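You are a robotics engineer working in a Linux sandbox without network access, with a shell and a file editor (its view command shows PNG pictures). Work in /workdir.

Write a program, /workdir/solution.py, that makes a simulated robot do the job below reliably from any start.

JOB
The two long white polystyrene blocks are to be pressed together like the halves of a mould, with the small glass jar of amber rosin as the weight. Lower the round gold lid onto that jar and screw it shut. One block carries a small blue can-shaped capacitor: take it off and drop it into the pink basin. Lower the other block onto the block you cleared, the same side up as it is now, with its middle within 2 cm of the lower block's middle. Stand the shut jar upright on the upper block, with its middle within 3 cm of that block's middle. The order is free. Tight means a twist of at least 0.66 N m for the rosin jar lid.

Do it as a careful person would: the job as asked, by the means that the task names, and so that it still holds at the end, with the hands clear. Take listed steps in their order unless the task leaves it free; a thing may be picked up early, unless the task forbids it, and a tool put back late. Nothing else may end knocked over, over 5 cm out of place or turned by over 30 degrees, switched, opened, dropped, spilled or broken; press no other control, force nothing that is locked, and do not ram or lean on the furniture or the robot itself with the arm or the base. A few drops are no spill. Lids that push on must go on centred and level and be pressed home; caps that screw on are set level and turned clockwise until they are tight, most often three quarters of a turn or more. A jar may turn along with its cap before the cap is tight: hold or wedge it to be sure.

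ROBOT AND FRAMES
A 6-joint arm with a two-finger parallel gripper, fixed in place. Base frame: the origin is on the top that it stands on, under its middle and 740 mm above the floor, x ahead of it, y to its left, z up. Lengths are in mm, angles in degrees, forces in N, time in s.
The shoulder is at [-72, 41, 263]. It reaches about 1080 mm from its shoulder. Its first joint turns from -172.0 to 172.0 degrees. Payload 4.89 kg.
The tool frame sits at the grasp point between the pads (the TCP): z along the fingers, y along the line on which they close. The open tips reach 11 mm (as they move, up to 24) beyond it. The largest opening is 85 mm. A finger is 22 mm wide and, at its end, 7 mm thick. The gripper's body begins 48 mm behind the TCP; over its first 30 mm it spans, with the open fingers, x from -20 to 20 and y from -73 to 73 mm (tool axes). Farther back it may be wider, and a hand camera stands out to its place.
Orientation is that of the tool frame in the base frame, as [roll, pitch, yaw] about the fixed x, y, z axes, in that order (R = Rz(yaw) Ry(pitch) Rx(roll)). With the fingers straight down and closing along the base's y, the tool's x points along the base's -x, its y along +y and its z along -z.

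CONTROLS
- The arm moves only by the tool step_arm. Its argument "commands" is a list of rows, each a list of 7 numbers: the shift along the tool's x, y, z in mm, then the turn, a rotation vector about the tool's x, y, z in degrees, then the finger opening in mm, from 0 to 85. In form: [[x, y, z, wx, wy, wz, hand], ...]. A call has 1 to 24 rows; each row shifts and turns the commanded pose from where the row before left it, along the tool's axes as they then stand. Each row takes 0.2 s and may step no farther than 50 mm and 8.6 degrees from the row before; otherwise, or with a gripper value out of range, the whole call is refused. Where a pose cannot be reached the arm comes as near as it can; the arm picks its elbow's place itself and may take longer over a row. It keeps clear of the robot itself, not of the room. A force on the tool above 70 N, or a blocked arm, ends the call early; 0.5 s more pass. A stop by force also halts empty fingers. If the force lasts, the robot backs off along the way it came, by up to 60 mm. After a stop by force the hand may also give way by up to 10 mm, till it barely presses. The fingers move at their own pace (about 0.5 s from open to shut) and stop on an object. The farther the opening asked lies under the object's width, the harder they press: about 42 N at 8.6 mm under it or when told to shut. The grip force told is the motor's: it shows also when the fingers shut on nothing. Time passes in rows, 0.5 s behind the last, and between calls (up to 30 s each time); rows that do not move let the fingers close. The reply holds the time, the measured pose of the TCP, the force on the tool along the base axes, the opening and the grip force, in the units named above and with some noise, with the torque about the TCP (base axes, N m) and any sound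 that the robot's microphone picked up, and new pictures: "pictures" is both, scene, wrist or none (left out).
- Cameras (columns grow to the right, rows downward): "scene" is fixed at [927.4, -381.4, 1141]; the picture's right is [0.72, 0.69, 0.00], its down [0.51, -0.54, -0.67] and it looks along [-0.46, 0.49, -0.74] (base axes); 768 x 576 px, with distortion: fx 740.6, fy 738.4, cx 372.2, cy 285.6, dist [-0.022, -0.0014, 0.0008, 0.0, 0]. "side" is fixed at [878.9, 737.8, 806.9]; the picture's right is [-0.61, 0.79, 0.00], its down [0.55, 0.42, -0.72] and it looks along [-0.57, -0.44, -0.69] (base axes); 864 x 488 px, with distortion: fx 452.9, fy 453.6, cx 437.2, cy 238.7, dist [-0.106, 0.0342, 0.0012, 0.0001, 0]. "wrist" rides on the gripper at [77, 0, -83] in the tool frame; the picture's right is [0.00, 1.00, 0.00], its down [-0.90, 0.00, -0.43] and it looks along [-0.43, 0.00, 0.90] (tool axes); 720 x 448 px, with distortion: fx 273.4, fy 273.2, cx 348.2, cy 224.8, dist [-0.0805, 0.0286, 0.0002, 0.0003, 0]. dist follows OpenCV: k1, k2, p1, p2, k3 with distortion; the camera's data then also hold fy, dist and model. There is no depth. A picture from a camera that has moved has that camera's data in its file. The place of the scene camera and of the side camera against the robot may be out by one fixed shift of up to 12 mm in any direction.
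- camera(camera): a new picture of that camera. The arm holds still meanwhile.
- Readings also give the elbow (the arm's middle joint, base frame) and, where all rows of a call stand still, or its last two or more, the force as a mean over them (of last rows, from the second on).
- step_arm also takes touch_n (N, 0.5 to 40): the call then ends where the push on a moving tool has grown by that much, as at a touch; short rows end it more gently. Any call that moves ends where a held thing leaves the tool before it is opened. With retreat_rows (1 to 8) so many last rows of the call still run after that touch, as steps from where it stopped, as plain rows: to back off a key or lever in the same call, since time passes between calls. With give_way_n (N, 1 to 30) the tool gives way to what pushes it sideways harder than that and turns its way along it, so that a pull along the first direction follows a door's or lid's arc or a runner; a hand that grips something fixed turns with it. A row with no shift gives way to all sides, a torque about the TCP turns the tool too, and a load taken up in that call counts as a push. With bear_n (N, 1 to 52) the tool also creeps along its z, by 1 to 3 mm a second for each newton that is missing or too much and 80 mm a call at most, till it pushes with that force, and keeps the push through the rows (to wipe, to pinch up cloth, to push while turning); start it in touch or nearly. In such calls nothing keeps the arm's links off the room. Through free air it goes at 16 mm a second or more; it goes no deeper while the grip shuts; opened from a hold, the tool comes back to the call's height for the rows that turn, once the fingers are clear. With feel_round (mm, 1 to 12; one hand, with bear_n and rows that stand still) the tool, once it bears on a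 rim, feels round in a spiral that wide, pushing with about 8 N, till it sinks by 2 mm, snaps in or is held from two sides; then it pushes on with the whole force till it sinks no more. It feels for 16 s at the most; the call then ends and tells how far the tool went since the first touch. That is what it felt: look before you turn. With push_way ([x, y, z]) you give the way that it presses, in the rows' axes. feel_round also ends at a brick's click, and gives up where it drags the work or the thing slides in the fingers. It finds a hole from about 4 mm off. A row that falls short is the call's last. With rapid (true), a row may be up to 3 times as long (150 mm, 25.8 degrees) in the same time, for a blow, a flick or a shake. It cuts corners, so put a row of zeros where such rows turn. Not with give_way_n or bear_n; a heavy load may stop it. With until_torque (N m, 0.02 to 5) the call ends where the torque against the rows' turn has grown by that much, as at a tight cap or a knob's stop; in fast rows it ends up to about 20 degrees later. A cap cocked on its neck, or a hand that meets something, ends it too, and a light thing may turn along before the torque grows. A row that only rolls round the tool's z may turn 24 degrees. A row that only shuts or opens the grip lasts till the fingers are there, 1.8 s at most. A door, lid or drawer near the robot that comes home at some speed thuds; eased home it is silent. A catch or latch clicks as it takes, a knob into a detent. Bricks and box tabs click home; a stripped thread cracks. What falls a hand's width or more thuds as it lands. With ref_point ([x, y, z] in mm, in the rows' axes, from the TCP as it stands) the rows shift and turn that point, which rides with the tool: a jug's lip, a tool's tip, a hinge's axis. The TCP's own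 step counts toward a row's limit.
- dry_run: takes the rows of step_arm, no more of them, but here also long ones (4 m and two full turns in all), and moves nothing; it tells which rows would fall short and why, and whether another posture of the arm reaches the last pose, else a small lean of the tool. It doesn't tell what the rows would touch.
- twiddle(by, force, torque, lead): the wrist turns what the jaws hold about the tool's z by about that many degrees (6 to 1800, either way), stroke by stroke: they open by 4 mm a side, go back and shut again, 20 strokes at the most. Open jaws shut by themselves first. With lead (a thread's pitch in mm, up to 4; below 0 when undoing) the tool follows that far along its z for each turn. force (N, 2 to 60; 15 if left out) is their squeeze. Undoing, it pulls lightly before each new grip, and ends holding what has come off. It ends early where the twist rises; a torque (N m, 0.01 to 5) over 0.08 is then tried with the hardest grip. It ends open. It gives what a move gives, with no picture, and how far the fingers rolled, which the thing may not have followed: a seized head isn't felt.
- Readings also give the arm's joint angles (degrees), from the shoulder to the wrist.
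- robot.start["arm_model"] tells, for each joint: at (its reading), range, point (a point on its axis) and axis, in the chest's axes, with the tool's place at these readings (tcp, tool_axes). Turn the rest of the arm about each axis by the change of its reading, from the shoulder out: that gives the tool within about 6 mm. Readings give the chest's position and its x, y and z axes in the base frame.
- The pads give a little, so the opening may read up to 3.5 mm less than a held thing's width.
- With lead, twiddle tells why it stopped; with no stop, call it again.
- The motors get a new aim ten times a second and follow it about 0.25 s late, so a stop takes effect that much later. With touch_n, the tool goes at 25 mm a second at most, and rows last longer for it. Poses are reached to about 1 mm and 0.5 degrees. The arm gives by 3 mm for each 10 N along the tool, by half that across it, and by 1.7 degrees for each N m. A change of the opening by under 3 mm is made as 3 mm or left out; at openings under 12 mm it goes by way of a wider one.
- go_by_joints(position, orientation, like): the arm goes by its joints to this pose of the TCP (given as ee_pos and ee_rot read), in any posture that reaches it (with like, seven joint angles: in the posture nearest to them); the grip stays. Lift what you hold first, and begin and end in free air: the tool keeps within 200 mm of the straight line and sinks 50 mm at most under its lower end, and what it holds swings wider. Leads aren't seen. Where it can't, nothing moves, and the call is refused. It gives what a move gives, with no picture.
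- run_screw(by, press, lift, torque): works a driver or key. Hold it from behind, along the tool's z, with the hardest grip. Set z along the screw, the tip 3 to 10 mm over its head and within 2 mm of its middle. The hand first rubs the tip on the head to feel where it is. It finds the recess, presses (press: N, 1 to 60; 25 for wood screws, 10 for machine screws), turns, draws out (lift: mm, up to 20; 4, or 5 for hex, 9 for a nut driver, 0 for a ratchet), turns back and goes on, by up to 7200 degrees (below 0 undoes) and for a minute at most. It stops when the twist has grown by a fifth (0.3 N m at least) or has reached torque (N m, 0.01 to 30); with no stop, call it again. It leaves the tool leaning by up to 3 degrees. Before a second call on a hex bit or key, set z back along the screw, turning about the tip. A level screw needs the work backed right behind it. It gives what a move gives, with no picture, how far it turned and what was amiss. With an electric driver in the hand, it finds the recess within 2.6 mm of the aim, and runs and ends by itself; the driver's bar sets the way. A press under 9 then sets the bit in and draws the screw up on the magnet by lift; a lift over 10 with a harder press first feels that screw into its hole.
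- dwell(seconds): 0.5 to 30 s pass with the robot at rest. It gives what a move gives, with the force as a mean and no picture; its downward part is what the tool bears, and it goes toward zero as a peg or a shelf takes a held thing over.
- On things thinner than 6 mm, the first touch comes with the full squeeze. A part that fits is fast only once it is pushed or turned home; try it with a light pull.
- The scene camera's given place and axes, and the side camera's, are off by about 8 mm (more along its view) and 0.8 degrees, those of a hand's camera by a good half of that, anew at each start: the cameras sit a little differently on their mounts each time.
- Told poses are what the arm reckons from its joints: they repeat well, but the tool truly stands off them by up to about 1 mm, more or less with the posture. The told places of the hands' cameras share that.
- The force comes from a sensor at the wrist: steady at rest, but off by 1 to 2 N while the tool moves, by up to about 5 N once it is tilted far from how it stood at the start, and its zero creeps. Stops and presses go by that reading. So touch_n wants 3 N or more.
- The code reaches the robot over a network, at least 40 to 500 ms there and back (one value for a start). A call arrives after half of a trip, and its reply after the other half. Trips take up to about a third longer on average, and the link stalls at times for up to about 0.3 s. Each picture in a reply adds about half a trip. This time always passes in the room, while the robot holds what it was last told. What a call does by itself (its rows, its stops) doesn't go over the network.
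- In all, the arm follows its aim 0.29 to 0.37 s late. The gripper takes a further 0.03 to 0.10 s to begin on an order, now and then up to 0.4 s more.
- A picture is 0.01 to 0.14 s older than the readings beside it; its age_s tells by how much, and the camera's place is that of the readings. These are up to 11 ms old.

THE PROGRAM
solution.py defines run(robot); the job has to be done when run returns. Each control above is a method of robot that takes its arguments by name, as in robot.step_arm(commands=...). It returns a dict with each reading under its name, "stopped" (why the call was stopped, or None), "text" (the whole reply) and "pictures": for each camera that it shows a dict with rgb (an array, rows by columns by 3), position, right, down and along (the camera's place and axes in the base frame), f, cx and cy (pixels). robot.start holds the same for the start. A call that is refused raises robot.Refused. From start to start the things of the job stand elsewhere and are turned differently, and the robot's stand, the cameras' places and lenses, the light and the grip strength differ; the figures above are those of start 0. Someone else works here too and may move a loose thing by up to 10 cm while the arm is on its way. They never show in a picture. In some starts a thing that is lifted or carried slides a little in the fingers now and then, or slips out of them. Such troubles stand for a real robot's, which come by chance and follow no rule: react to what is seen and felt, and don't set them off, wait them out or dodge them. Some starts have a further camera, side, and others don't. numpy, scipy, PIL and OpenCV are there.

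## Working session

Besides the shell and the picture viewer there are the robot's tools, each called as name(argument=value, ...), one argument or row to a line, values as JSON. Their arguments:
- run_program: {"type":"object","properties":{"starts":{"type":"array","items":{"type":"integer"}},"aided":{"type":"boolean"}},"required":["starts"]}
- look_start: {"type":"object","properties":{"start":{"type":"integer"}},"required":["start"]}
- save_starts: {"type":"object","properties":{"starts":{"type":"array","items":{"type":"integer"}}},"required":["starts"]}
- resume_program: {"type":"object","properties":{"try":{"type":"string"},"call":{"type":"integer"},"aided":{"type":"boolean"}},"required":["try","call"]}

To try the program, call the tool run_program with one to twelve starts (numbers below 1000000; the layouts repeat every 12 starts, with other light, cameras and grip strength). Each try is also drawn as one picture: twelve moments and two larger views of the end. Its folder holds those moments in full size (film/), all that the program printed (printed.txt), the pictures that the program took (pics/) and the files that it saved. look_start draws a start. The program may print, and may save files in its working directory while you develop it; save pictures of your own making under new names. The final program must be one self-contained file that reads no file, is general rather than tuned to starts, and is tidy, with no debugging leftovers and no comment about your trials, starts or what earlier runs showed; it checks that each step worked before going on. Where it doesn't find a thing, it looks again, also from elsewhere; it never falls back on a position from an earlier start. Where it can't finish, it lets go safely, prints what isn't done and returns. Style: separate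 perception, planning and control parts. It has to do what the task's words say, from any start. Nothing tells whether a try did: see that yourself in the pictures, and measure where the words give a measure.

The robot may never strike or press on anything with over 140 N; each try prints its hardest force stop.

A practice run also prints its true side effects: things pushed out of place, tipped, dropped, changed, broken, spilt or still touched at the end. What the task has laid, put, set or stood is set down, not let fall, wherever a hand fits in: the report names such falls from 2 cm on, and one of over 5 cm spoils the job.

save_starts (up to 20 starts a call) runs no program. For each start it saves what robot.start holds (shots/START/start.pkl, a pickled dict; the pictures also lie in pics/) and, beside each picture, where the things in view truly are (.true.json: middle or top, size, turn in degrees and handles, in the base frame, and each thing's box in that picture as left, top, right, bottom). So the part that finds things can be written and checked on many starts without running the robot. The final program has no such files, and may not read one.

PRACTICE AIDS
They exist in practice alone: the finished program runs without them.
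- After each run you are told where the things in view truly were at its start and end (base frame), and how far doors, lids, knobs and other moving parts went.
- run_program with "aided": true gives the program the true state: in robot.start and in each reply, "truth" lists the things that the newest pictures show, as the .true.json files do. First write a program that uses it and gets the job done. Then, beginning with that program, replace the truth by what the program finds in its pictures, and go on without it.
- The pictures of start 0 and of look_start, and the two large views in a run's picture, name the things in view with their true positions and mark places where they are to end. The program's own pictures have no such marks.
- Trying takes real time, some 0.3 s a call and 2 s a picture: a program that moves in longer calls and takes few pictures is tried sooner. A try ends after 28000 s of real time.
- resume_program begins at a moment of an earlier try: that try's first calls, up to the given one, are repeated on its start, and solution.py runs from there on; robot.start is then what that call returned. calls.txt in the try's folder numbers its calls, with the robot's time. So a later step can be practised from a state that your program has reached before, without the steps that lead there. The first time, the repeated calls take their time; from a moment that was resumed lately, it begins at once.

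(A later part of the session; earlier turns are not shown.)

```bash
cd /workdir && cat src/4_job.py
```

```text
# ======================================================================================
# The job
# ======================================================================================

LOWER, UPPER, CAPACITOR = "lower block", "upper block", "capacitor"
OVERVIEW_HEIGHT = 340.0
TIGHT_TORQUES = [0.72] * 4 + [0.69] * 5     # stroke by stroke; 0.66 is needed
FULL_PRESS = 67.5           # on the lid; the jar then bears over 0.7 N m before it turns along
TIP_OPENING = 47.0          # sets the fingertips just inside the lid's rim
PROBE_OPENING = 14.0        # lets both fingertips into the lid's hollow
CAN_AREA = 250.0            # the least that the capacitor covers in the basin, in square mm
STACK_SLACK, JAR_SLACK = 14.0, 20.0         # accepted off the middle; 20 and 30 are allowed
RESTING_LID = 35.4          # height of the lid's underside when it lies on the jar's neck


class Job:
    """The steps of the job; each looks first, so that it can be taken up again after a setback."""

    def __init__(self, robot):
        self.robot = robot
        self.reach = Reach(robot.start)
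        self.arm = Arm(robot, self.reach)
        self.scene = Scene()
        self.things = self.scene.things
        self.planner = Planner(self.scene, self.reach)
        self.kinds = {LOWER: [BLOCK], UPPER: [BLOCK], CAPACITOR: [CAN, LYING_CAN],
                      "jar": [JAR], "lid": [LID], "basin": [BASIN]}
        self.last_seen = {}         # where to begin the search for a thing that is lost
        self.failed_grasps = []
        self.hold = None
        self.litter = math.inf      # area covered in the basin before the capacitor went in

    # ---- moving and looking ----------------------------------------------------------

    def travel(self, goal):
        """Go up, across and down to a pose in free air."""
        start = self.arm.pose
        waypoints = []
        turn = abs(wrap(start.heading - goal.heading)) + abs(start.lean - goal.lean)
        if distance(start.xy, goal.xy) > 6 or turn > 4:
            height = self.planner.travel_height(start, goal, self.arm.opening, self.hold)
            if not self.hold:
                height += 25
            if height > start.z:
                waypoints.append(self.reach.drawn_in(replace(start, z=height), 8))
            if height > goal.z:
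                waypoints.append(replace(goal, z=height))
        self.arm.move(*waypoints, goal, step=30.0 if self.hold else 45.0)
        self.check_hold()

    def view(self):
        screens = hand_solids(self.arm.pose, self.arm.opening)[:5]
        if self.hold:
            screens.append(self.hold.solid_at(self.arm.pose))
        return View(self.arm.picture("wrist"), self.scene.mount, screens)

    def lose(self, name, xy):
        self.things.pop(name, None)
        self.last_seen[name] = xy

    def search_poses(self, name):
        """Where to look for a thing: where it was, where the other cameras put it, all round."""
        if name in self.last_seen:
            pose = self.planner.viewpoint(self.last_seen[name], 280.0)
            yield from (pose, self.reach.rolled_to(pose, 110.0))
        known = [thing.xy for thing in self.scene.blocks()]
        near = [self.last_seen[name]] if name in self.last_seen else known
        cameras = [camera for camera in self.robot.start["pictures"] if camera != "wrist"]
        pictures = [self.arm.picture(camera) for camera in cameras + ["wrist"]]
        places = [lead.xy for lead in leads(pictures, self.kinds[name][0])
                  if all(distance(xy, lead.xy) > 100 for xy in known)
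                  and (not near or min(distance(near, lead.xy)) < 600)][:3]
        centre = near[0] if near else np.array(self.robot.start["ee_pos"][:2])
        for xy in places + [centre] + list(centre + circle(270.0, 6)):
            if distance(xy, self.reach.foot) > self.reach.NEAREST + 30:
                yield self.planner.viewpoint(xy, OVERVIEW_HEIGHT)

    def search(self, name):
        """A lost thing is only accepted near where it was, since clutter can look much like it."""
        for pose in self.search_poses(name):
            self.travel(pose)
            view = self.view()
            self.scene.follow(view)
            centre = self.last_seen.get(name, pose.xy)
            if self.scene.seek([view], name, self.kinds[name], centre, 400):
                return
        raise Setback(f"the {name} is nowhere to be seen")

    def examine(self, name, vantage):
        """See a thing from the pose that vantage gives for it, following it if it was moved.

        A search farther afield is made only with an empty hand. If that finds the thing just
        where it was missed, it is only the vantage that shows it badly.
        """
        missed = None
        for _ in range(5):
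            if name not in self.things:
                self.search(name)
            before = self.things[name]
            self.travel(vantage(before))
            view = self.view()
            if name in self.scene.follow(view):
                if before.close_to(self.things[name]):
                    return view
            elif missed and missed.close_to(before):
                return view
            elif self.hold:
                raise Setback(f"the {name} is not where it was")
            else:
                missed = before
                self.lose(name, before.xy)
        raise Setback(f"the {name} could not be seen clearly")

    # ---- taking and setting down -----------------------------------------------------

    def check_hold(self):
        if self.hold and not self.arm.holding:
            name, self.hold = self.hold.name, None
            self.lose(name, self.arm.pose.xy)
            raise Setback(f"the {name} slipped out of the fingers")

    def take(self, name, steep=False):
        """Look at a thing from just over it, come down round it and grip it."""
        self.arm.set_opening(WIDE_OPEN)
        self.examine(name, lambda _: self.planner.hover(name, self.failed_grasps))
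        thing = self.things[name]
        pose, opening = self.planner.grasp(name, self.failed_grasps, steep)
        self.arm.order = opening
        self.travel(pose.raised(thing.kind.height - GRIPS[thing.kind].tips + 25))
        self.arm.settle(replace(pose, z=self.arm.pose.z), 1.0)
        if thing.kind is LID:
            blocked = self.reach_round_lid(pose, opening)
        else:
            blocked = self.arm.feel_down(pose)
        if blocked or not self.arm.grip(thing.width_across(pose.heading)):
            self.failed_grasps.append(pose)
            self.arm.set_opening(opening)
            raise Setback(f"the fingers did not get round the {name}")
        pose = self.arm.pose
        along = direction(pose.heading)
        centred = replace(thing, xy=pose.xy + along * (along @ (thing.xy - pose.xy)))
        if thing.kind is BLOCK:
            centred = replace(centred, yaw=pose.heading)
        self.hold = Hold(name, centred, pose, opening)
        del self.things[name]

    def reach_round_lid(self, pose, opening):
        """The lid is so flat that the tips must feel the bench; returns whether they fell short."""
        swing = (tip_reach(LID.width) - tip_reach(opening)) * direction(pose.lean)[0]
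        swing += GRIPS[LID].tips
        touched = self.arm.feel_down(pose.raised(-swing - 3))
        if self.arm.pose.z > pose.z - swing + 3.5:
            return True
        self.arm.rise(swing if touched else swing + 3)
        return False

    def lower_onto(self, pose, early=22.0, force=5.0):
        """Carry the held thing over pose and lower it until it is borne.

        That may be early by so many mm, since it may have slid down in the fingers.
        """
        self.travel(pose.raised(early + 8))
        self.arm.settle(pose.raised(early + 8))
        touched = self.arm.feel_down(pose.raised(-4), force)
        self.check_hold()
        if not touched or self.arm.pose.z > pose.z + early:
            raise Setback(f"the {self.hold.name} did not come to rest where it should")

    def let_go(self, z):
        """Open the fingers on a thing that now stands at height z, and lift them clear of it."""
        hold, self.hold = self.hold, None
        self.things[hold.name] = replace(hold.thing_at(self.arm.pose), z=z)
        self.arm.set_opening(hold.opening)
        self.arm.rise(hold.thing.kind.height - GRIPS[hold.thing.kind].tips + 30)

    def shift_to_free_spot(self, name, turning):
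        self.take(name)
        spots = self.planner.free_spots(name, self.hold.thing, turning)
        self.lower_onto(self.planner.release(self.hold, spots, 0.0))
        self.let_go(0.0)

    def free_hand(self):
        """Put back what is held, or set it down where it is, and lift the hand clear."""
        self.arm.unload()
        if self.hold:
            try:
                self.arm.rest()
                self.check_hold()
                hold = self.hold
                self.arm.rise(15)
                self.lower_onto(hold.pose)
                self.let_go(hold.thing.z)
            except Setback:
                if self.hold:
                    hold, self.hold = self.hold, None
                    self.arm.feel_down(replace(self.arm.pose, z=hold.pose.z - hold.thing.z - 3))
                    self.arm.set_opening(hold.opening)
                    self.lose(hold.name, self.arm.pose.xy)
        pose = self.arm.pose
        if pose.z < 270:
            self.arm.move(self.reach.drawn_in(replace(pose, z=270.0), 8))

    # ---- the steps -------------------------------------------------------------------

    def carries_capacitor(self):
        """Whether the block that is taken for the lower one has the capacitor on it."""
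        view = self.examine(LOWER, lambda block: self.planner.viewpoint(block.xy, block.top + 200))
        block = self.things[LOWER]
        if self.scene.seek([view], CAPACITOR, [CAN], block.xy, BLOCK.half_length + 5):
            can = self.things[CAPACITOR]
            if can.z == block.top and block.gap(can.xy) < 5:
                return True
            del self.things[CAPACITOR]
        return False

    def survey(self):
        """Find the things, and find from them how the hand camera truly sits."""
        self.arm.set_opening(WIDE_OPEN)
        for name in (LOWER, UPPER):
            if name not in self.things:
                if not self.scene.seek([self.view()], name, [BLOCK], self.arm.pose.xy, 400):
                    self.search(name)
        if not self.carries_capacitor():
            self.things[LOWER], self.things[UPPER] = self.things[UPPER], self.things[LOWER]
            if not self.carries_capacitor():
                raise Setback("neither block shows the capacitor")

        views = []
        for pose in self.planner.calibration_poses(self.things[LOWER]):
            self.travel(pose)
            views.append(self.view())
            self.scene.follow(views[-1])
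        for name in ("jar", "lid"):
            self.scene.seek(views, name, self.kinds[name], self.things[LOWER].xy, 450)
        mount, agreement = calibrate(views, self.scene.others(CAPACITOR, "basin"))
        dbg("mount", np.round(mount, 2), round(agreement, 2), list(self.things))  #DBG
        if agreement < 0.75:
            raise Setback("the views of the things do not agree")
        self.scene.mount = mount
        self.scene.bare = BareMap(self.things[LOWER].xy)
        for view in views:
            self.scene.follow(view)
        for name in ("jar", "lid", "basin"):
            if name not in self.things:
                self.search(name)

    def look_into_basin(self):
        def vantage(basin):
            heading = self.planner.basin_heading()
            return self.planner.viewpoint(basin.xy - 25 * direction(heading), 300.0, heading)

        self.arm.order = WIDE_OPEN
        view = self.examine("basin", vantage)
        return basin_contents(view, self.things["basin"])

    def drop_into_basin(self, spot):
        """Let the held capacitor go just over the basin's floor, at spot from its middle."""
        def over(offset, z):
            xy = self.things["basin"].xy + offset
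            return replace(self.hold.pose_for(xy, z, self.planner.basin_heading()), lean=0.0)

        for _ in range(3):
            self.travel(over(0.0, BASIN.height + 60))
            self.scene.follow(self.view())
            pose = over(spot, 18.0)
            self.travel(pose.raised(BASIN.height))
            self.arm.feel_down(pose)
            self.check_hold()
            if self.arm.pose.z < pose.z + 30:
                self.hold, self.last_seen[CAPACITOR] = None, pose.xy
                self.arm.set_opening(self.arm.opening + 16)
                self.arm.rise(BASIN.height + 40, 40.0)
                return
        raise Setback("the hand does not get down into the basin")

    def clear_block(self):
        """Take the capacitor off its block and drop it into the basin from low down."""
        litter, spot = self.look_into_basin()
        if CAPACITOR in self.things:
            self.litter = litter
        if litter < self.litter + CAN_AREA:
            self.take(CAPACITOR)
            self.drop_into_basin(spot)
            litter, _ = self.look_into_basin()
        dbg("litter", self.litter, litter)  #DBG
        if litter < self.litter + CAN_AREA:
            raise Setback("the capacitor is not to be seen in the basin")

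    def jar_has_room(self):
        jar = self.things["jar"]
        return jar.z == 0 and self.planner.slack("jar", jar.kind, jar.xy, turning=True) > -4

    def make_room_for_jar(self, vantage):
        """See the jar, and bring it to where the upright hand can turn on it, if need be."""
        for _ in range(3):
            self.arm.order = WIDE_OPEN
            self.examine("jar", vantage)
            if self.jar_has_room():
                return
            self.shift_to_free_spot("jar", turning=True)
        raise Setback("the jar has no room round it")

    def lid_is_upside_down(self):
        """Feel for the lid's top with the fingertips together; in its hollow they meet nothing."""
        self.arm.set_opening(WIDE_OPEN)
        self.examine("lid", lambda _: self.planner.hover("lid", ()))
        self.arm.order = PROBE_OPENING
        pose = replace(self.planner.grasp("lid")[0], z=LID.height + tip_reach(PROBE_OPENING))
        self.travel(pose.raised(15))
        self.arm.settle(pose.raised(15), 1.0)
        touched = self.arm.feel_down(pose.raised(-5))
        dbg("probe", touched, round(self.arm.pose.z - pose.z, 1))  #DBG
        self.arm.rise(30)
        return not touched

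    def turn_lid_over(self):
        """Stand the lid on its rim with one swing of the hand, and tip it over with a second."""
        self.shift_to_free_spot("lid", turning=True)
        self.take("lid", steep=True)
        self.arm.rise(30)
        self.lower_onto(self.planner.on_edge(self.hold))
        hold, self.hold, standing = self.hold, None, self.arm.pose
        upright = Pose(hold.solid_at(standing).centre[:2], LID.radius + 10, standing.heading)
        self.lose("lid", upright.xy)
        self.arm.set_opening(hold.opening)
        self.arm.move(upright)
        if self.arm.grip(LID.width):
            tipped = replace(upright, lean=standing.lean)
            self.arm.move(upright.raised(5), tipped.raised(5))
            self.arm.feel_down(tipped.raised(-12))
        self.arm.set_opening(hold.opening)
        self.arm.rise(40)

    def take_lid(self):
        """Get the lid into the upright hand, its top up even if it has had a fall."""
        for _ in range(4):
            if "lid" not in self.things:
                self.search("lid")
            if self.planner.grasp("lid")[0].lean:
                self.shift_to_free_spot("lid", turning=False)
            elif "lid" in self.last_seen and self.lid_is_upside_down():
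                self.turn_lid_over()
            else:
                self.take("lid")
                break
        if not self.hold or abs(self.hold.pose.lean) > 3:
            raise Setback("the lid does not lie top up within the upright hand's reach")

    def screw_lid_on(self):
        """Take the lid, lower it onto the jar's neck and run it down to its seat."""
        self.take_lid()
        self.examine("jar", lambda jar: self.reach.rolled_to(
            Pose(jar.xy, 125.0, 0.0), -100.0).camera_over())
        if not self.jar_has_room():
            raise Setback("the jar has been moved to where it cannot be shut")
        jar = self.things["jar"]
        pose = self.hold.pose_for(jar.xy, RESTING_LID, self.arm.pose.heading)
        self.kinds["jar"] = [JAR, SHUT_JAR]
        self.lower_onto(pose, early=14.0, force=3.5)
        dbg("lid on", np.round(self.arm.pose.point - pose.point, 1))  #DBG
        if self.arm.pose.z > pose.z + 2:
            self.arm.feel_round()
        self.arm.run_down()
        dbg("run down", round(wrap(pose.heading - self.arm.pose.heading)), round(self.arm.pose.z - pose.z, 1))  #DBG
        self.hold, self.last_seen["lid"] = None, jar.xy
        self.things["jar"] = replace(jar, kind=SHUT_JAR)
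        self.arm.set_opening(76.0)
        self.arm.rise(30)

    def touch_lid(self):
        """Set the fingertips on the jar's lid; returns whether it is down over the neck."""
        def on_lid(jar):
            return self.reach.rolled_to(Pose(jar.xy, jar.top + tip_reach(TIP_OPENING), 0.0), -30.0)

        self.make_room_for_jar(lambda jar: on_lid(jar).raised(80))
        pose = on_lid(self.things["jar"])
        self.arm.order = TIP_OPENING
        self.arm.move(pose.raised(10), step=25.0)
        self.arm.settle(pose.raised(10), 0.8)
        if not self.arm.feel_down(pose.raised(-7)) or self.arm.pose.z < pose.z - 3:
            raise Setback("the fingers do not meet the lid on the jar")
        dbg("top", round(self.arm.pose.z - pose.z, 1))  #DBG
        return self.arm.pose.z < pose.z + 3

    def shut_jar(self):
        """Put the lid on; one that has stayed up on the jar's rim is taken off for another try."""
        def above(jar):
            return self.planner.viewpoint(jar.xy, jar.top + 170)

        self.make_room_for_jar(above)
        if self.things["jar"].kind is JAR:
            self.screw_lid_on()
            self.examine("jar", above)
        if self.things["jar"].kind is JAR:
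            raise Setback("the lid is not on the jar")
        seated = self.touch_lid()
        self.arm.rise(20)
        if not seated:
            self.things["jar"] = replace(self.things["jar"], kind=JAR)
            self.things["lid"] = Thing(LID, self.things["jar"].xy, JAR.height)
            self.shift_to_free_spot("lid", turning=False)
            raise Setback("the lid has not dropped over the jar's neck")
        self.kinds["jar"] = [SHUT_JAR]
        self.things.pop("lid", None)

    def tighten(self):
        """Twist the lid under a press just short of the arm's limit, and prove the torque."""
        stretch = distance(self.things["jar"].xy, self.reach.foot) if "jar" in self.things else 0.0
        depth = 0.95 * FULL_PRESS * (0.09 + 0.0006 * stretch)
        for torque in TIGHT_TORQUES:
            if not self.touch_lid():
                raise Setback("the lid does not sit level on the jar")
            tight, press = self.arm.press_and_twist(depth, torque)
            if tight:
                return
            if press:
                depth *= np.clip(FULL_PRESS / press, 0.955, 1.05)
        raise Setback("the jar turns along before the lid is tight")

    def stack_offset(self):
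        """How far the upper block is from the middle of the lower; infinite if it is not on it."""
        lower, upper = self.things.get(LOWER), self.things.get(UPPER)
        if lower and upper and upper.z == lower.top:
            return distance(lower.xy, upper.xy)
        return math.inf

    def check_stack(self):
        if self.stack_offset() > STACK_SLACK:
            raise Setback("the upper block does not sit on the middle of the lower")

    def examine_stack(self):
        """From the side, where the lower block shows even under the upper."""
        def vantage(block):
            across = self.planner.near_side(block)
            return self.planner.viewpoint(block.xy + 115 * direction(across), 355.0, across)

        self.examine(LOWER, vantage)
        if UPPER in self.things and self.things[UPPER].z > 0:
            self.examine(UPPER, vantage)

    def stack_blocks(self):
        """Lower the free block onto the cleared one."""
        def on_top(lower):
            lengthwise = lower.yaw, lower.yaw + 180
            return self.planner.release(self.hold, [lower.xy], lower.top, lengthwise)

        def beside(lower):
            """Far enough to one side for the held block not to hide the lower."""
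            pose = on_top(lower).raised(34)
            return replace(pose, xy=pose.xy + 190 * direction(self.planner.near_side(lower)))

        self.examine_stack()
        if CAPACITOR in self.things and self.things[CAPACITOR].z > 0:
            raise Setback("the capacitor is still on a block")
        if self.stack_offset() > STACK_SLACK:
            self.take(UPPER)
            self.examine(LOWER, beside)
            self.lower_onto(on_top(self.things[LOWER]))
            self.let_go(self.things[LOWER].top)
            self.arm.order = WIDE_OPEN
            self.examine_stack()
            dbg("stack", self.stack_offset())  #DBG
        self.check_stack()

    def weigh_down(self):
        """Stand the shut jar on the middle of the upper block."""
        def on_top(block):
            crosswise = block.yaw + 90, block.yaw - 90
            return self.planner.release(self.hold, [block.xy], block.top, crosswise)

        if self.stack_offset() > STACK_SLACK:
            if "jar" not in self.things or self.things["jar"].z > 0:
                self.shift_to_free_spot("jar", turning=False)
            self.stack_blocks()
        self.take("jar")
        self.examine(UPPER, lambda block: on_top(block).raised(60).camera_over())
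        self.check_stack()
        self.lower_onto(on_top(self.things[UPPER]))
        self.let_go(self.things[UPPER].top)
        self.arm.order = WIDE_OPEN
        self.examine("jar", lambda jar: self.planner.viewpoint(
            jar.xy, jar.top + 120, self.arm.pose.heading).camera_over())
        jar, upper = self.things["jar"], self.things[UPPER]
        dbg("end", distance(jar.xy, upper.xy), jar.z, self.stack_offset())  #DBG
        if jar.z != upper.top or distance(jar.xy, upper.xy) > JAR_SLACK:
            raise Setback("the jar does not stand on the middle of the upper block")
        self.check_stack()

    def attempt(self, step, tries=6):
        """Take a step, again after each setback; returns whether it worked."""
        for _ in range(tries):
            try:
                step()
                return True
            except FAILURES as failure:
                print(f"{step.__name__}: {failure}")
                try:
                    self.free_hand()
                except FAILURES as second:
                    print(f"freeing the hand: {second}")
        return False


def run(robot):
    job = Job(robot)
    aims = {job.survey: "finding the things",
            job.clear_block: "dropping the capacitor into the basin",
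            job.shut_jar: "putting the lid on the jar",
            job.tighten: "proving the lid tight",
            job.stack_blocks: "stacking the blocks",
            job.weigh_down: "standing the jar on the blocks"}
    # Each step with those that it needs. A capacitor that has fallen between the blocks
    # comes within reach once they are stacked.
    order = [(job.survey, []),
             (job.clear_block, [job.survey]),
             (job.shut_jar, [job.survey]),
             (job.tighten, [job.shut_jar]),
             (job.stack_blocks, [job.survey]),
             (job.clear_block, [job.stack_blocks]),
             (job.weigh_down, [job.shut_jar, job.stack_blocks])]
    for step, needs in order:
        if step in aims and not any(need in aims for need in needs) and job.attempt(step):
            del aims[step]
    print("Not done: " + "; ".join(aims.values()) + "." if aims else "The job is done.")
```

```bash
cd /workdir && cat src/2_planning.py
```

```text
# ======================================================================================
# Planning
# ======================================================================================

class Reach:
    """What the arm can reach, and the ways between poses that keep it in one posture."""
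    SIDE_STEP, ARM, WRIST, TOOL = 133.5, 817.0, 100.0, 242.0
    ROLL_LIMIT, NEAREST = 165.0, 260.0
    SWING_LIMITS = (-105.0, 118.0)      # farther round, the arm would meet the robot's body

    def __init__(self, start):
        joints = np.array(start["arm_model"]["point"]) + start["chest position"]
        self.foot = joints[0, :2]
        self.hub = at_height(self.foot, joints[1, 2])

    def wrist(self, pose):
        """The first joint's angle, and the wrist's three corners from the hand to the forearm."""
        z = pose.axes[:, 2]
        outer = pose.point - self.TOOL * z
        aside = math.asin(self.SIDE_STEP / max(distance(outer[:2], self.foot), self.SIDE_STEP))
        swing = bearing(outer - self.hub) - math.degrees(aside)
        side = at_height(direction(swing + 90), 0)
        link = np.cross(z, side)
        inner = outer - self.WRIST * link / distance(link, 0)
        return swing, np.array([outer, inner, inner - self.SIDE_STEP * side])

    def solve(self, pose):
        """The angles of the first and the last joint, and how much more the arm could stretch."""
        swing, (outer, inner, forearm_end) = self.wrist(pose)
        x, y, _ = pose.axes.T @ (outer - inner)
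        return swing, bearing([-x, y]), self.ARM - distance(forearm_end, self.hub)

    def underside(self, pose):
        """Points under the wrist, which comes low when the hand leans; the forearm juts past it."""
        corners = self.wrist(pose)[1]
        slope = math.acos(min(1.0, distance(corners[2], self.hub) / self.ARM)) + 0.2
        corners[2, 2] -= 40 * math.sin(slope)
        line = np.linspace(corners[:-1], corners[1:], 4).reshape(-1, 1, 3)
        return (line + lattice((-45, 0, 45), (-45, 0, 45), -45)).reshape(-1, 3)

    def roll(self, pose):
        return self.solve(pose)[1]

    def allows(self, pose, spare=28.0):
        swing, roll, left = self.solve(pose)
        return (left >= spare and abs(roll) <= self.ROLL_LIMIT
                and self.SWING_LIMITS[0] <= swing <= self.SWING_LIMITS[1]
                and distance(pose.xy, self.foot) > self.NEAREST)

    def rolled_to(self, pose, roll):
        """The same upright pose, with the last joint at this angle."""
        return replace(pose, heading=self.solve(pose)[0] + 180 - roll)

    def drawn_in(self, pose, spare=20.0):
        """The pose, brought round and towards the arm's foot as far as needed to be reached."""
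        swing = self.solve(pose)[0]
        back = np.clip(swing, *self.SWING_LIMITS) - swing
        pose = replace(pose, xy=self.foot + turned(pose.xy - self.foot, back))
        inward = direction(bearing(self.foot - pose.xy))
        for _ in range(6):
            pose = replace(pose, xy=pose.xy + inward * max(0.0, spare - self.solve(pose)[2]))
        return pose

    def route(self, start, goal, step):
        """Poses from start to goal, in an arc round the foot, without winding the wrist up."""
        (swing_a, roll_a, spare_a), (swing_b, roll_b, spare_b) = self.solve(start), self.solve(goal)
        turn = swing_b - swing_a - (roll_b - roll_a)
        turn += wrap(goal.heading - start.heading - turn)
        ends = np.array([[distance(pose.xy, self.foot), bearing(pose.xy - self.foot), pose.z,
                          start.heading + turned_by, pose.lean]
                         for pose, turned_by in ((start, 0), (goal, turn))])
        span = ends[1] - ends[0]
        length = math.hypot(span[0], math.radians(span[1]) * ends[:, 0].max(), span[2])
        count = max(1, math.ceil(length / step), math.ceil(math.hypot(span[3], span[4]) / 8))
        return [self.drawn_in(Pose(self.foot + radius * direction(angle), *rest),
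                              min(spare_a, spare_b, 20.0))
                for radius, angle, *rest in np.linspace(*ends, count + 1)[1:]]


@dataclass(frozen=True)
class Grip:
    """How a kind of thing is taken."""
    tips: float         # height of the shut fingertips over its underside
    plays: tuple        # how much wider than it the fingers come down, the preferred first
    hover: float        # how far over the grasp the last look is taken


GRIPS = {
    CAN: Grip(8.0, (30, 17), 70.0),
    LYING_CAN: Grip(3.0, (25, 13), 100.0),
    JAR: Grip(6.0, (20, 12), 100.0),
    SHUT_JAR: Grip(6.0, (20, 12), 120.0),
    LID: Grip(0.3, (11, 7), 95.0),
    BLOCK: Grip(56.0, (22, 14, 8), 175.0),
}


@dataclass(frozen=True)
class Hold:
    """A thing in the hand: where it stood, and the hand's pose, when it was gripped."""
    name: str
    thing: Thing
    pose: Pose
    opening: float      # the opening that lets it go

    def offset(self, heading):
        return turned(self.thing.xy - self.pose.xy, heading - self.pose.heading)

    def thing_at(self, pose):
        return Thing(self.thing.kind, pose.xy + self.offset(pose.heading),
                     self.thing.z + pose.z - self.pose.z,
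                     self.thing.yaw + pose.heading - self.pose.heading)

    def solid_at(self, pose):
        """The thing's body, which tilts with the hand if that leans otherwise than it did."""
        turn, solid = pose.axes @ self.pose.axes.T, self.thing.solid
        centre = pose.point + turn @ (solid.centre - self.pose.point)
        return replace(solid, centre=centre, axes=turn @ solid.axes)

    def pose_for(self, xy, z, heading):
        """The hand's pose that puts the thing's underside at xy and z."""
        height = self.pose.z + z - self.thing.z
        return Pose(xy - self.offset(heading), height, heading, self.pose.lean)


def hand_points(pose, opening):
    return np.vstack([solid.samples() for solid in hand_solids(pose, opening)])


class Planner:
    """Chooses grasps, spots and travel heights that keep clear of all that the scene holds."""
    CLUTTER_HEIGHT = 70.0       # allowed for over parts of the bench that are not bare
    TRAVEL_MARGIN = 18.0
    LEANS = (0, 10, 15, 20, 25, 30, 35, 40)
    # The two leans between which a flat thing comes onto its edge; the camera limits the second.
    FLAT_LEAN, EDGE_LEAN = 54.0, -36.0

    def __init__(self, scene, reach):
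        self.scene, self.reach = scene, reach

    def room(self):
        return self.scene.bare.room(self.scene.others("basin"))

    def arm_points(self, pose, opening):
        return np.vstack([hand_points(pose, opening), self.reach.underside(pose)])

    def merit(self, pose, opening, name, room):
        """How well the hand fits in at a pose; None if it would touch something."""
        if not self.reach.allows(pose):
            return None
        points = self.arm_points(pose, opening)
        gap = min((thing.solid.gap(points).min() for thing in self.scene.others(name)
                   if thing.top > points[:, 2].min() + 1), default=99.0)
        if gap < 4 or self.reach.underside(pose)[:, 2].min() < self.CLUTTER_HEIGHT:
            return None
        low = points[points[:, 2] < self.CLUTTER_HEIGHT, :2]
        bare = np.minimum(self.scene.bare.lookup(room, low), 12).mean() if len(low) else 12
        return min(gap, 25) + bare * (1 + abs(pose.lean) / 10)

    def grasps(self, thing, lean):
        """Every way to take a thing at this lean, as (pose, opening, cost)."""
        grip = GRIPS[thing.kind]
        headings = thing.yaw + np.arange(0, 360, 90 if thing.kind.half_length else 15)
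        shifts = (0, -35, 35, -70, 70) if thing.kind is BLOCK else (0,)
        for heading, shift, rank in itertools.product(headings, shifts, range(len(grip.plays))):
            width, play = thing.width_across(heading), grip.plays[rank]
            if width + play <= WIDE_OPEN:
                lowest, ahead = turned([tip_reach(width), -PAD_HALF_WIDTH], abs(lean))
                back = math.copysign(max(0.0, ahead - 2), lean)     # keeps the pads' corners on it
                xy = thing.xy + shift * direction(thing.yaw) - back * direction(heading)
                pose = Pose(xy, thing.z + grip.tips + lowest, heading, lean)
                cost = 5 * rank + 0.3 * (abs(shift) + width) + 0.02 * abs(self.reach.roll(pose))
                yield pose, width + play, cost

    def grasp(self, name, failed=(), steep=False):
        """The best pose and opening for taking a thing, leaning only as far as the reach needs.

        A steep grasp is the first move in turning the thing over.
        """
        thing, room = self.scene.things[name], self.room()
        for leans in [{self.FLAT_LEAN}] if steep else [{size, -size} for size in self.LEANS]:
            options = []
            for lean in leans:
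                for pose, opening, cost in self.grasps(thing, lean):
                    merit = self.merit(pose, opening, name, room)
                    if merit is not None:
                        cost += 30 * sum(distance(pose.xy, other.xy) < 15
                                         and abs(wrap(pose.heading - other.heading, 180)) < 35
                                         for other in failed)
                        options.append((merit - cost, pose, opening))
            if options:
                return max(options, key=lambda option: option[0])[1:]
        raise Setback(f"there is no room to grip the {name}")

    def release(self, hold, spots, z, headings=range(0, 360, 15)):
        """The best pose for letting a held thing go at height z, on the first spot with room."""
        room = self.room()
        for xy in spots:
            options = []
            for heading in headings:
                pose = hold.pose_for(xy, z, heading)
                merit = self.merit(pose, hold.opening, hold.name, room)
                if merit is not None:
                    turn = abs(self.reach.roll(pose) - self.reach.roll(hold.pose))
                    options.append((merit - 0.02 * turn, pose))
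            if options:
                return max(options, key=lambda option: option[0])[1]
        raise Setback(f"there is no room to set the {hold.name} down")

    def on_edge(self, hold):
        """The best pose for standing a steeply gripped thing on its edge, and for taking it again."""
        room, options = self.room(), []
        for heading in range(0, 360, 15):
            body = hold.solid_at(Pose(np.zeros(2), 0.0, heading, self.EDGE_LEAN))
            height = -body.samples()[:, 2].min()
            for xy in self.free_spots(hold.name, hold.thing, turning=True):
                poses = (Pose(xy - body.centre[:2], height, heading, self.EDGE_LEAN),
                         Pose(xy, height, heading))
                merits = [self.merit(pose, hold.opening, hold.name, room) for pose in poses]
                if None not in merits:
                    cost = 0.02 * (abs(self.reach.roll(poses[0])) + distance(xy, hold.thing.xy))
                    options.append((sum(merits) - cost, poses[0]))
        if not options:
            raise Setback(f"there is no room to turn the {hold.name} over")
        return max(options, key=lambda option: option[0])[1]

    def slack(self, name, kind, xy, turning):
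        """By how much spots on the bench exceed what a thing needs to be worked on there.

        It needs bare wood under it, an upright hand over it and room for the fingers; for
        turning, also room for the hand to go all the way round.
        """
        hand = hand_points(Pose(np.zeros(2), SHUT_JAR.height, 0.0), 72.0)
        radius = distance(xy, self.reach.foot)
        own = [self.scene.things[name]] if name in self.scene.things else []
        room = self.scene.bare.room(self.scene.others("basin", name) + own)
        slacks = [self.scene.bare.lookup(room, xy) - kind.radius - (16 if turning else 6),
                  self.reach.ARM + 65 - radius, radius - self.reach.NEAREST - 100]
        for other in self.scene.others(name):
            level_with = hand[hand[:, 2] < other.top + 10, :2] if turning else hand[:0, :2]
            needed = distance(level_with, 0).max(initial=kind.radius + 14) + 6
            slacks.append(other.gap(xy) - needed)
        return np.min(slacks, axis=0)

    def free_spots(self, name, thing, turning):
        """Spots close to a thing where it could be worked on, the best first."""
        cells = self.scene.bare.cells
        slack = self.slack(name, thing.kind, cells, turning)
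        merit = (slack > 2) * (100 + np.minimum(slack, 20) - 0.1 * distance(cells, thing.xy))
        return [cells[index] for index in peaks(merit, 4, 30)]

    def travel_height(self, start, goal, opening, hold):
        """The lowest height of the TCP at which the hand and its load clear all on their way."""
        room = None if self.scene.bare is None else self.room()
        height = 0.0
        for pose in [start] + self.reach.route(start, goal, 20):
            pose = replace(pose, z=0.0)
            points = self.arm_points(pose, opening)
            if hold:
                points = np.vstack([points, hold.solid_at(pose).samples()])
            under = np.full(len(points), self.CLUTTER_HEIGHT)
            if room is not None:
                under[self.scene.bare.lookup(room, points[:, :2]) > 4] = 0.0
            for thing in self.scene.things.values():
                near = thing.gap(points[:, :2]) < self.TRAVEL_MARGIN
                under[near] = np.maximum(under[near], thing.top)
            height = max(height, np.max(under - points[:, 2]) + self.TRAVEL_MARGIN)
        return height

    def viewpoint(self, xy, z, heading=None):
        """An upright pose over xy, or as near as the arm gets; by default it looks outwards."""
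        pose = self.reach.drawn_in(Pose(np.asarray(xy, float), z, 0.0), 35)
        roll = 0.0 if heading is None else self.reach.roll(replace(pose, heading=heading))
        return self.reach.rolled_to(pose, np.clip(roll, -155, 155))

    def hover(self, name, failed):
        """Where to take the last look before a grasp; higher up, if there seems to be no room.

        With the wrist rolled far round, the shiny lid shows reflections that hide its rim.
        """
        thing = self.scene.things[name]
        try:
            pose = self.grasp(name, failed)[0].raised(GRIPS[thing.kind].hover)
        except Setback:
            return self.viewpoint(thing.xy, 280.0)
        if thing.kind in (LID, SHUT_JAR) and not pose.lean:
            pose = self.reach.rolled_to(pose, np.clip(self.reach.roll(pose), -60, 60))
            pose = replace(pose, z=max(pose.z, self.travel_height(pose, pose, WIDE_OPEN, None)))
        return pose

    def basin_heading(self):
        """Over the basin, the hand's camera faces the blocks, away from what stands behind it."""
        basin = self.scene.things["basin"]
        heading = bearing(self.scene.blocks()[0].xy - basin.xy)
        return self.viewpoint(basin.xy, BASIN.height, heading).heading

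    def near_side(self, block):
        """The direction across a block towards the arm's side of it."""
        inward = bearing(self.reach.foot - block.xy)
        return inward + wrap(block.yaw + 90 - inward, 180)

    def calibration_poses(self, block):
        """Views of a block from two heights and three sides; the last looks past it, outwards."""
        across = self.near_side(block)
        return [self.viewpoint(block.xy - out * direction(across), z, across + turn)
                for turn, z, out in ((90, 340, 0), (90, 235, 0), (0, 340, 0), (-90, 235, 0),
                                     (-90, 300, 90), (0, 240, 70))]
```

```bash
cd /workdir && cat src/1_perception.py
```

```text
# ======================================================================================
# Perception
# ======================================================================================

class View:
    """A picture with its camera, and the colour measures that tell the things apart."""

    def __init__(self, picture, mount=np.zeros(6), screens=()):
        self.picture = picture
        self.screens = list(screens)            # solids known to stand in the way
        self.remount(mount)
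        smooth = cv2.GaussianBlur(np.asarray(picture["rgb"], np.float32), (0, 0), 0.8)
        red, green, blue = cv2.split(np.log(smooth + 4))
        self.blue = blue                        # high on white foam
        self.navy = blue - 2 * red              # high on the capacitor
        self.warmth = red - blue                # high on rosin and gold, low on glass
        self.pink = red - 2 * green + blue      # high on the basin, low on wood

    def remount(self, mount):
        """Correct the told camera pose by a shift and a turn in the camera's own axes."""
        told = np.column_stack([self.picture[axis] for axis in ("right", "down", "along")])
        self.origin = self.picture["position"] + told @ mount[:3]
        self.axes = told @ Rotation.from_rotvec(mount[3:], degrees=True).as_matrix()

    def flatten(self, points):
        """Points on the undistorted picture plane, and their depths."""
        local = (points - self.origin) @ self.axes
        depth = np.maximum(local[..., 2:], 1.0)
        return local[..., :2] / depth, depth[..., 0]

    def project(self, points):
        flat, _ = self.flatten(points)
        x, y = flat[..., 0], flat[..., 1]
        k1, k2, p1, p2, k3 = self.picture.get("dist", (0.0,) * 5)
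        r2 = np.minimum(x * x + y * y, 3.5)
        gain = 1 + r2 * (k1 + r2 * (k2 + r2 * k3))
        u = x * gain + 2 * p1 * x * y + p2 * (r2 + 2 * x * x)
        v = y * gain + 2 * p2 * x * y + p1 * (r2 + 2 * y * y)
        fx, fy = self.picture["f"], self.picture.get("fy", self.picture["f"])
        return np.stack([fx * u + self.picture["cx"], fy * v + self.picture["cy"]], axis=-1)

    def scale(self, points):
        """Pixels to the millimetre at these points."""
        return self.picture["f"] / self.flatten(points)[1]

    def level(self, channel, xy, z):
        """A colour measure on a level grid at height z."""
        return read(channel, self.project(at_height(xy, z)))


def read(channel, pixels):
    """Values at a 2-D array of pixels; NaN outside the picture."""
    pixels = np.clip(pixels, -9, 9999).astype(np.float32)
    return cv2.remap(channel, pixels, None, cv2.INTER_LINEAR, borderValue=math.nan)


def shifted(image, offset):
    """The image as read at an offset (rows, columns) from each cell."""
    move = np.float32([[1, 0, -offset[1]], [0, 1, -offset[0]]])
    return cv2.warpAffine(image, move, image.shape[::-1], borderValue=math.nan)


def peaks(score, apart, count=4):
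    """Indices of the highest positive values of a grid, at least apart cells from each other."""
    score = np.nan_to_num(score).astype(np.float32)
    for _ in range(count):
        row, column = np.unravel_index(np.argmax(score), score.shape)
        if score[row, column] <= 0:
            return
        yield row, column
        cv2.circle(score, (int(column), int(row)), int(apart), 0.0, -1)


# ---- rough places --------------------------------------------------------------------

def block_guesses(view, centre, span, z, cell=5.0):
    """Scored places where a pale, plain top has a block's dark edge all round it."""
    half = np.array([BLOCK.half_length, BLOCK.half_width])
    rough = np.abs(view.blue - cv2.GaussianBlur(view.blue, (0, 0), 2.0))
    foam = np.clip((0.75 - view.warmth) / 0.2, 0, 1) * np.clip((0.06 - rough) / 0.04, 0, 1)
    cells = grid(centre, span + half[0] + 15, cell)
    planes = [view.level(view.blue, cells, z), view.level(view.blue, cells, z + BLOCK.height),
              view.level(foam, cells, z + BLOCK.height)]
    size, middle = cells.shape[:2], (len(cells) - 1) / 2
    steps = (np.arange(len(cells)) - middle) * cell
    length, width = (2 * int(h / cell) - 1 for h in half)
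    best, best_yaw = np.zeros(size, np.float32), np.zeros(size)
    for yaw in range(0, 180, 4):
        turn = cv2.getRotationMatrix2D((middle, middle), -yaw, 1.0)
        foot, top, pale = (cv2.warpAffine(p, turn, size, borderValue=math.nan) for p in planes)
        eye = np.array([direction(yaw), direction(yaw + 90)]) @ (view.origin[:2] - centre)
        score = np.zeros(size, np.float32)
        for axis, strip, weight in ((0, (width, 1), 0.15), (1, (1, length), 0.35)):
            for sign in (-1, 1):
                inner, outer = (sign * np.eye(2)[axis] * (half[axis] + d) / cell for d in (-7, 7))
                falls = [np.nan_to_num(shifted(p, inner) - shifted(p, outer)) for p in (foot, top)]
                face_seen = np.expand_dims(sign * (eye[axis] - steps) > half[axis], 1 - axis)
                score += weight * cv2.blur(np.clip(np.where(face_seen, *falls) * 2, -0.5, 1), strip)
        score *= cv2.blur(np.nan_to_num(pale), (width - 2, length - 2))
        score = cv2.warpAffine(score, turn, size, flags=cv2.INTER_LINEAR | cv2.WARP_INVERSE_MAP)
        best_yaw[score > best] = yaw
        best = np.maximum(best, score)
    best[distance(cells, centre) > span] = 0
    return [(float(best[i]), Thing(BLOCK, cells[i], z, best_yaw[i]))
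            for i in peaks(best, 0.9 * BLOCK.width / cell)]


def guesses(view, kind, centre, span, z=0.0):
    """Scored rough places for a kind of thing that stands at height z within span of centre."""
    if kind is BLOCK:
        return block_guesses(view, centre, span, z)
    channel, height, inner, outer, contrast = {
        CAN: (view.navy, CAN.height - 8, 9, 21, 0.6),
        LYING_CAN: (-view.warmth, CAN.radius, 8, 27, 1.3),
        JAR: (view.warmth, 31.0, 9, 26, 0.9),
        LID: (view.warmth, LID.height, 22, 34, 0.3),
        SHUT_JAR: (view.warmth, SHUT_JAR.height, 22, 34, 0.3),
        BASIN: (view.pink, BASIN.height, 122, 165, 0.25),
    }[kind]
    cell = outer / 14
    cells = grid(centre, span + outer, cell)
    image = cv2.GaussianBlur(view.level(channel, cells, z + height), (5, 5), 1.0)
    score = np.zeros_like(image)
    for way in circle(1 / cell, 16):
        fall = np.nan_to_num(shifted(image, way * inner) - shifted(image, way * outer))
        score += np.clip(fall / contrast, -1, 1) / 16
    score[distance(cells, centre) > span] = 0
    yaws = range(0, 180, 30) if kind.half_length else [0]
    return [(float(score[i]), Thing(kind, cells[i], z, yaw))
            for i in peaks(score, outer / cell) for yaw in yaws]


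# ---- exact places --------------------------------------------------------------------

def silhouette(view, points, count):
    """Points along the outline of a convex body; each row ends with its normal in the picture."""
    flat, _ = view.flatten(points)
    order = cv2.convexHull(flat.astype(np.float32), returnPoints=False).ravel()
    order = np.append(order, order[0])
    run = np.concatenate([[0], np.cumsum(distance(flat[order[1:]], flat[order[:-1]]))])
    marks = (np.arange(count) + 0.5) / count * run[-1]
    side = np.searchsorted(run, marks) - 1
    edge = points[order[side + 1]] - points[order[side]]
    samples = points[order[side]] + edge * ((marks - run[side]) / np.diff(run)[side])[:, None]
    tangent = view.project(samples + 1e-3 * edge) - view.project(samples)
    normals = np.column_stack([tangent[:, 1], -tangent[:, 0]])
    return np.hstack([samples, normals / (distance(normals, 0)[:, None] + 1e-12)])


def rosin_outline(view, jar):
    """The rosin shows clearly only through the mouth, as the overlap of two discs."""
    discs = (ROSIN_RADIUS, ROSIN_HEIGHT), (MOUTH_RADIUS, JAR.height)
    parts = []
    for (radius, z), (other_radius, other_z) in (discs, discs[::-1]):
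        rim = silhouette(view, jar.to_base(at_height(circle(radius), z)), 64)
        rays = rim[:, :3] - view.origin
        crossing = view.origin + rays * ((jar.z + other_z - view.origin[2]) / rays[:, 2:])
        parts.append(rim[distance(crossing[:, :2], jar.xy) < other_radius])
    return np.vstack(parts) if sum(map(len, parts)) else rim


def expected_edges(view, thing):
    """A thing's outline, the measure that falls across it, the least fall and a margin in mm."""
    kind = thing.kind
    if kind is JAR:
        return rosin_outline(view, thing), view.warmth, 0.15, 0.0
    if kind is BLOCK:
        x, y = kind.half_length - BLOCK_BEVEL, kind.half_width - BLOCK_BEVEL
        body = lattice((-x, x), (-y, y), (BLOCK_BEVEL, kind.height - BLOCK_BEVEL))
        outline = silhouette(view, thing.to_base(body), 160)
        return outline, np.exp(view.blue / 2), 0.6, BLOCK_BEVEL - 0.3
    if kind is BASIN:
        body, look = at_height(circle(kind.radius), kind.height), (view.pink, 0.04, 0.8)
    elif kind in (LID, SHUT_JAR):
        body, look = at_height(circle(LID.radius), kind.height), (view.warmth, 0.04, -1.0)
    else:
        body = np.vstack([at_height(circle(CAN.radius), z) for z in (0, CAN.height)])
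        if kind is LYING_CAN:
            body = body[:, ::-1] + [-CAN.height / 2, 0, CAN.radius]
        look = view.navy, 0.1, -0.8
    return silhouette(view, thing.to_base(body), 64), *look


class Edges:
    """The edges that a view shows within reach pixels of a thing's expected outline."""

    def __init__(self, view, thing, reach, screens):
        outline, channel, least, self.growth = expected_edges(view, thing)
        points, self.normals = outline[:, :3], outline[:, 3:]
        start = view.project(points) + self.normals * (self.growth * view.scale(points))[:, None]
        steps = np.arange(-reach - 1.5, reach + 1.6, 0.5)
        profile = read(channel, start[:, None] + steps[:, None] * self.normals[:, None])
        fall = profile[:, :-4] - profile[:, 4:]
        if thing.kind is BLOCK and thing.z > 0:     # up there it may be dimmer than the bench
            fall = 2 * np.abs(fall)
        self.in_sight = np.isfinite(fall[:, fall.shape[1] // 2])
        for screen in view.screens + list(screens):
            self.in_sight &= ~screen.hides(points, view.origin)
        best = 1 + np.argmax(np.nan_to_num(fall[:, 1:-1]), axis=1)
        before, peak, after = (fall[np.arange(len(fall)), best + k] for k in (-1, 0, 1))
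        self.found = self.in_sight & (peak > least) & (peak >= before) & (peak >= after)
        sharpness = np.maximum(2 * peak - before - after, 1e-6)
        offset = steps[best + 2] + (after - before) / sharpness / 4
        self.pixels = (start + offset[:, None] * self.normals)[self.found]
        self.view, self.local = view, thing.to_local(points)[self.found]

    def misfit(self, thing):
        """How many pixels the outline lies outside each edge, with the thing so placed."""
        points = thing.to_base(self.local)
        gap = np.sum((self.view.project(points) - self.pixels) * self.normals[self.found], axis=1)
        return gap + self.growth * self.view.scale(points)

    def weakest_share(self, part, whole):
        """The share that one set of outline points has of another, in the direction worst off."""
        part, whole = (self.normals[chosen].T @ self.normals[chosen] for chosen in (part, whole))
        return eigh(part, whole + 0.1 * np.eye(2), eigvals_only=True)[0]


@dataclass(frozen=True)
class Sighting:
    thing: Thing
    in_sight: float         # share of the outline that the view could show
    support: float = 0.0    # share of that which has an edge right on it

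    @property
    def sure(self):
        return self.in_sight > 0.22 and self.support > (0.65 if self.in_sight > 0.35 else 0.85)


def fit(view, thing, slack, screens=()):
    """Pull a thing whose place is right to within slack mm onto the edges in a view.

    Blur makes things look a little larger or smaller, so a common offset of all edges is
    fitted too; a large one means that this is something else.
    """
    scale = float(view.scale(at_height(thing.xy, thing.top)))
    if scale > 5 or distance(thing.xy, view.origin[:2]) > 1.4 * (view.origin[2] - thing.top):
        return Sighting(thing, 0.0)
    wide = max(3.0, slack * scale)
    weights = [0.05, 0.05, 0.05 if thing.kind.half_length else 10.0, 1.0]
    leeway = 1.0 + scale * (3.0 if thing.kind is BASIN else 0.4)
    for reach in (wide, max(3.0, wide / 2), leeway + 1.5, leeway + 1.0):
        edges = Edges(view, thing, reach, screens)
        in_sight = edges.weakest_share(edges.in_sight, slice(None))
        if edges.found.sum() < 14:
            return Sighting(thing, in_sight)
        solved = least_squares(
            lambda p: np.append(edges.misfit(thing.nudged(p)) + p[3], p * weights),
            np.zeros(4), bounds=(-slack, slack), loss="cauchy", f_scale=reach / 4, max_nfev=20)
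        thing = thing.nudged(solved.x)
    close = edges.found.copy()
    close[edges.found] = (np.abs(solved.fun[:-4]) < leeway) & (abs(solved.x[3]) < leeway)
    overall = close.sum() / edges.in_sight.sum()
    weakest = edges.weakest_share(close, edges.in_sight)
    return Sighting(thing, in_sight, min(overall, 2 * weakest))


def calibrate(views, things):
    """The hand camera's true seat on its mount, from views of the same things from all sides.

    Returns the correction and the share of the edges that agree with it; that share is low
    if something was moved between the views.
    """
    traced = []
    for index, thing in enumerate(things):
        others = [other.solid for other in things if other is not thing]
        for view in views:
            seen = fit(view, thing, 14, others)
            if seen.sure and seen.in_sight > 0.7:
                traced.append((index, Edges(view, seen.thing, 2.5, others)))
    if len({id(edges.view) for _, edges in traced}) < len(views) - 1:
        return np.zeros(6), 0.0

    def misfit(p):
        for view in views:
            view.remount(p[:6])
        own = p[6:].reshape(-1, 4)
        gaps = [edges.misfit(things[i].nudged(own[i])) + own[i, 3] for i, edges in traced]
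        return np.concatenate(gaps + [p[:6] / [10, 10, 10, 1, 1, 1], p[6:] / 100])

    start = least_squares(misfit, np.zeros(6 + 4 * len(things)), method="lm").x
    solved = least_squares(misfit, start, loss="cauchy", f_scale=0.5)
    return solved.x[:6], float(np.mean(np.abs(misfit(solved.x)) < 1))


# ---- what is known of the bench ------------------------------------------------------

class BareMap:
    """Where the bench top has been seen as bare wood, so that nothing stands there."""
    CELL = 4.0

    def __init__(self, centre):
        self.cells = grid(centre, 600, self.CELL)
        self.bare = np.zeros(self.cells.shape[:2], bool)

    def add(self, view, things):
        """The wood's colour is taken from right round the things, as this view shows it."""
        gaps = np.min([thing.gap(self.cells) for thing in things], axis=0)
        steep = distance(self.cells, view.origin[:2]) < 1.1 * view.origin[2]
        colours = [cv2.GaussianBlur(view.level(channel, self.cells, 0.0), (5, 5), 1.0)
                   for channel in (view.warmth, view.pink, view.blue + view.warmth)]
        sample = steep & (gaps > 10) & (gaps < 80) & (colours[0] > 0.6)
        if sample.sum() > 400:
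            warmer, pinker, brighter = (colour - np.median(colour[sample]) for colour in colours)
            self.bare |= (steep & (warmer > -0.2) & (warmer < 0.35) & (np.abs(pinker) < 0.1)
                          & (brighter > -0.3 - 4 * np.clip(warmer, 0, 0.12)))

    def room(self, things):
        """How far each cell is from anything but bare wood, the given things and their shadows."""
        gaps = np.min([thing.gap(self.cells) for thing in things], axis=0)
        free = (self.bare | (gaps < 6)).astype(np.uint8)
        free = cv2.morphologyEx(free, cv2.MORPH_CLOSE, np.ones((3, 3), np.uint8))
        _, patches = cv2.connectedComponents(1 - free)
        free[~np.isin(patches, patches[gaps > 40])] = 1
        return self.CELL * cv2.distanceTransform(free, cv2.DIST_L2, 5)

    def lookup(self, values, xy):
        index = np.round((xy - self.cells[0, 0]) / self.CELL).astype(int).clip(0, len(values) - 1)
        return values[index[..., 0], index[..., 1]]


class Scene:
    """The things of the job as last seen, by name."""

    def __init__(self):
        self.things = {}
        self.mount = np.zeros(6)
        self.bare = None

    def others(self, *names):
        return [thing for name, thing in self.things.items() if name not in names]

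    def blocks(self, *but):
        return [thing for thing in self.others(*but) if thing.kind is BLOCK]

    def screens(self, name, kind):
        """The other things as they may stand in the way; the basin is open at the top.

        A block on a block shows no edge at their joint, so that counts as hidden.
        """
        return [replace(thing, z=thing.z + 3 * (thing.kind is kind is BLOCK)).solid
                for thing in self.others(name, "basin")]

    def can_stand(self, name, thing):
        """Whether a thing could be there: on the bench or on a block, and in no other thing.

        Much clutter looks like a fallen capacitor, so that counts only where none was seen.
        """
        blocks = self.blocks(name)
        if thing.z:
            borne = thing.kind is not BASIN and any(
                abs(block.top - thing.z) < 1 and block.gap(thing.xy) < 5 for block in blocks)
        elif thing.kind in (CAN, LYING_CAN):
            borne = self.bare is not None and (
                self.bare.lookup(self.bare.bare, thing.xy + circle(8, 8)).mean() > 0.3
                or any(block.gap(thing.xy) < 20 for block in blocks))
        else:
            borne = True
        return borne and not any(other.z < thing.top and thing.z < other.top
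                                 and other.gap(thing.xy) < 0.6 * thing.kind.width / 2
                                 for other in self.others(name))

    def seek(self, views, name, kinds, centre, span):
        """Note the place on which the views agree best, for a thing of any of these kinds."""
        levels = {0.0} | {block.top for block in self.blocks(name)}
        found = []
        for view, kind, z in itertools.product(views, kinds, levels):
            least, slack = (0.35, 16) if kind in (BLOCK, BASIN) else (0.55, 10)
            for score, rough in guesses(view, kind, centre, span, z):
                if score > least and self.can_stand(name, rough):
                    seen = fit(view, rough, slack, self.screens(name, kind))
                    if seen.sure and self.can_stand(name, seen.thing):
                        found.append((score + 2 * seen.support, view, seen.thing))

        def agreement(entry):
            return sum(max((merit for merit, source, thing in found
                            if source is view and distance(thing.xy, entry[2].xy) < 12), default=0)
                       for view in views) + entry[0]

        if found:
            self.things[name] = max(found, key=agreement)[2]
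        return bool(found)

    def follow(self, view):
        """Check each known thing against a view, and find it again if it has been moved.

        Returns the names of the things that were seen.
        """
        seen, missed = set(), []
        for name, thing in self.things.items():
            sighting = fit(view, thing, 8, self.screens(name, thing.kind))
            if sighting.sure:
                self.things[name] = sighting.thing
                seen.add(name)
            elif sighting.in_sight > 0.6:
                missed.append(name)
        for name in missed:
            thing = self.things[name]
            if self.seek([view], name, [thing.kind], thing.xy, 130):
                seen.add(name)
        if self.bare is not None:
            self.bare.add(view, self.others("basin"))
        return seen


def leads(pictures, kind):
    """Rough places of a kind of thing in uncalibrated pictures, the likeliest first."""
    scored = [guess for picture in pictures
              for guess in guesses(View(picture), kind, np.zeros(2), 1100)]
    ranked = sorted(scored, key=lambda guess: -guess[0] - 0.3 * sum(
        score for score, other in scored if distance(other.xy, guess[1].xy) < 50))
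    chosen = []
    for _, thing in ranked:
        if all(distance(thing.xy, other.xy) > 150 for other in chosen):
            chosen.append(thing)
    return chosen


def basin_contents(view, basin):
    """The area that things cover in the basin, and the way from its middle to a clear spot."""
    cell = 2.0
    cells = grid(basin.xy, 90, cell)
    offset = distance(cells, basin.xy)
    pink, warmth = (np.nan_to_num(view.level(channel, cells, 10.0))
                    for channel in (view.pink, view.warmth))
    clear = (pink > np.median(pink) - 0.17) & (warmth > np.median(warmth) - 0.3)
    room = cell * cv2.distanceTransform(clear.astype(np.uint8), cv2.DIST_L2, 5)
    merit = np.where(offset < 36, np.minimum(room, 35) - 0.2 * offset, -np.inf)
    spot = cells[np.unravel_index(np.argmax(merit), merit.shape)]
    return cell ** 2 * np.sum(~clear & (offset < 90)), spot - basin.xy
```

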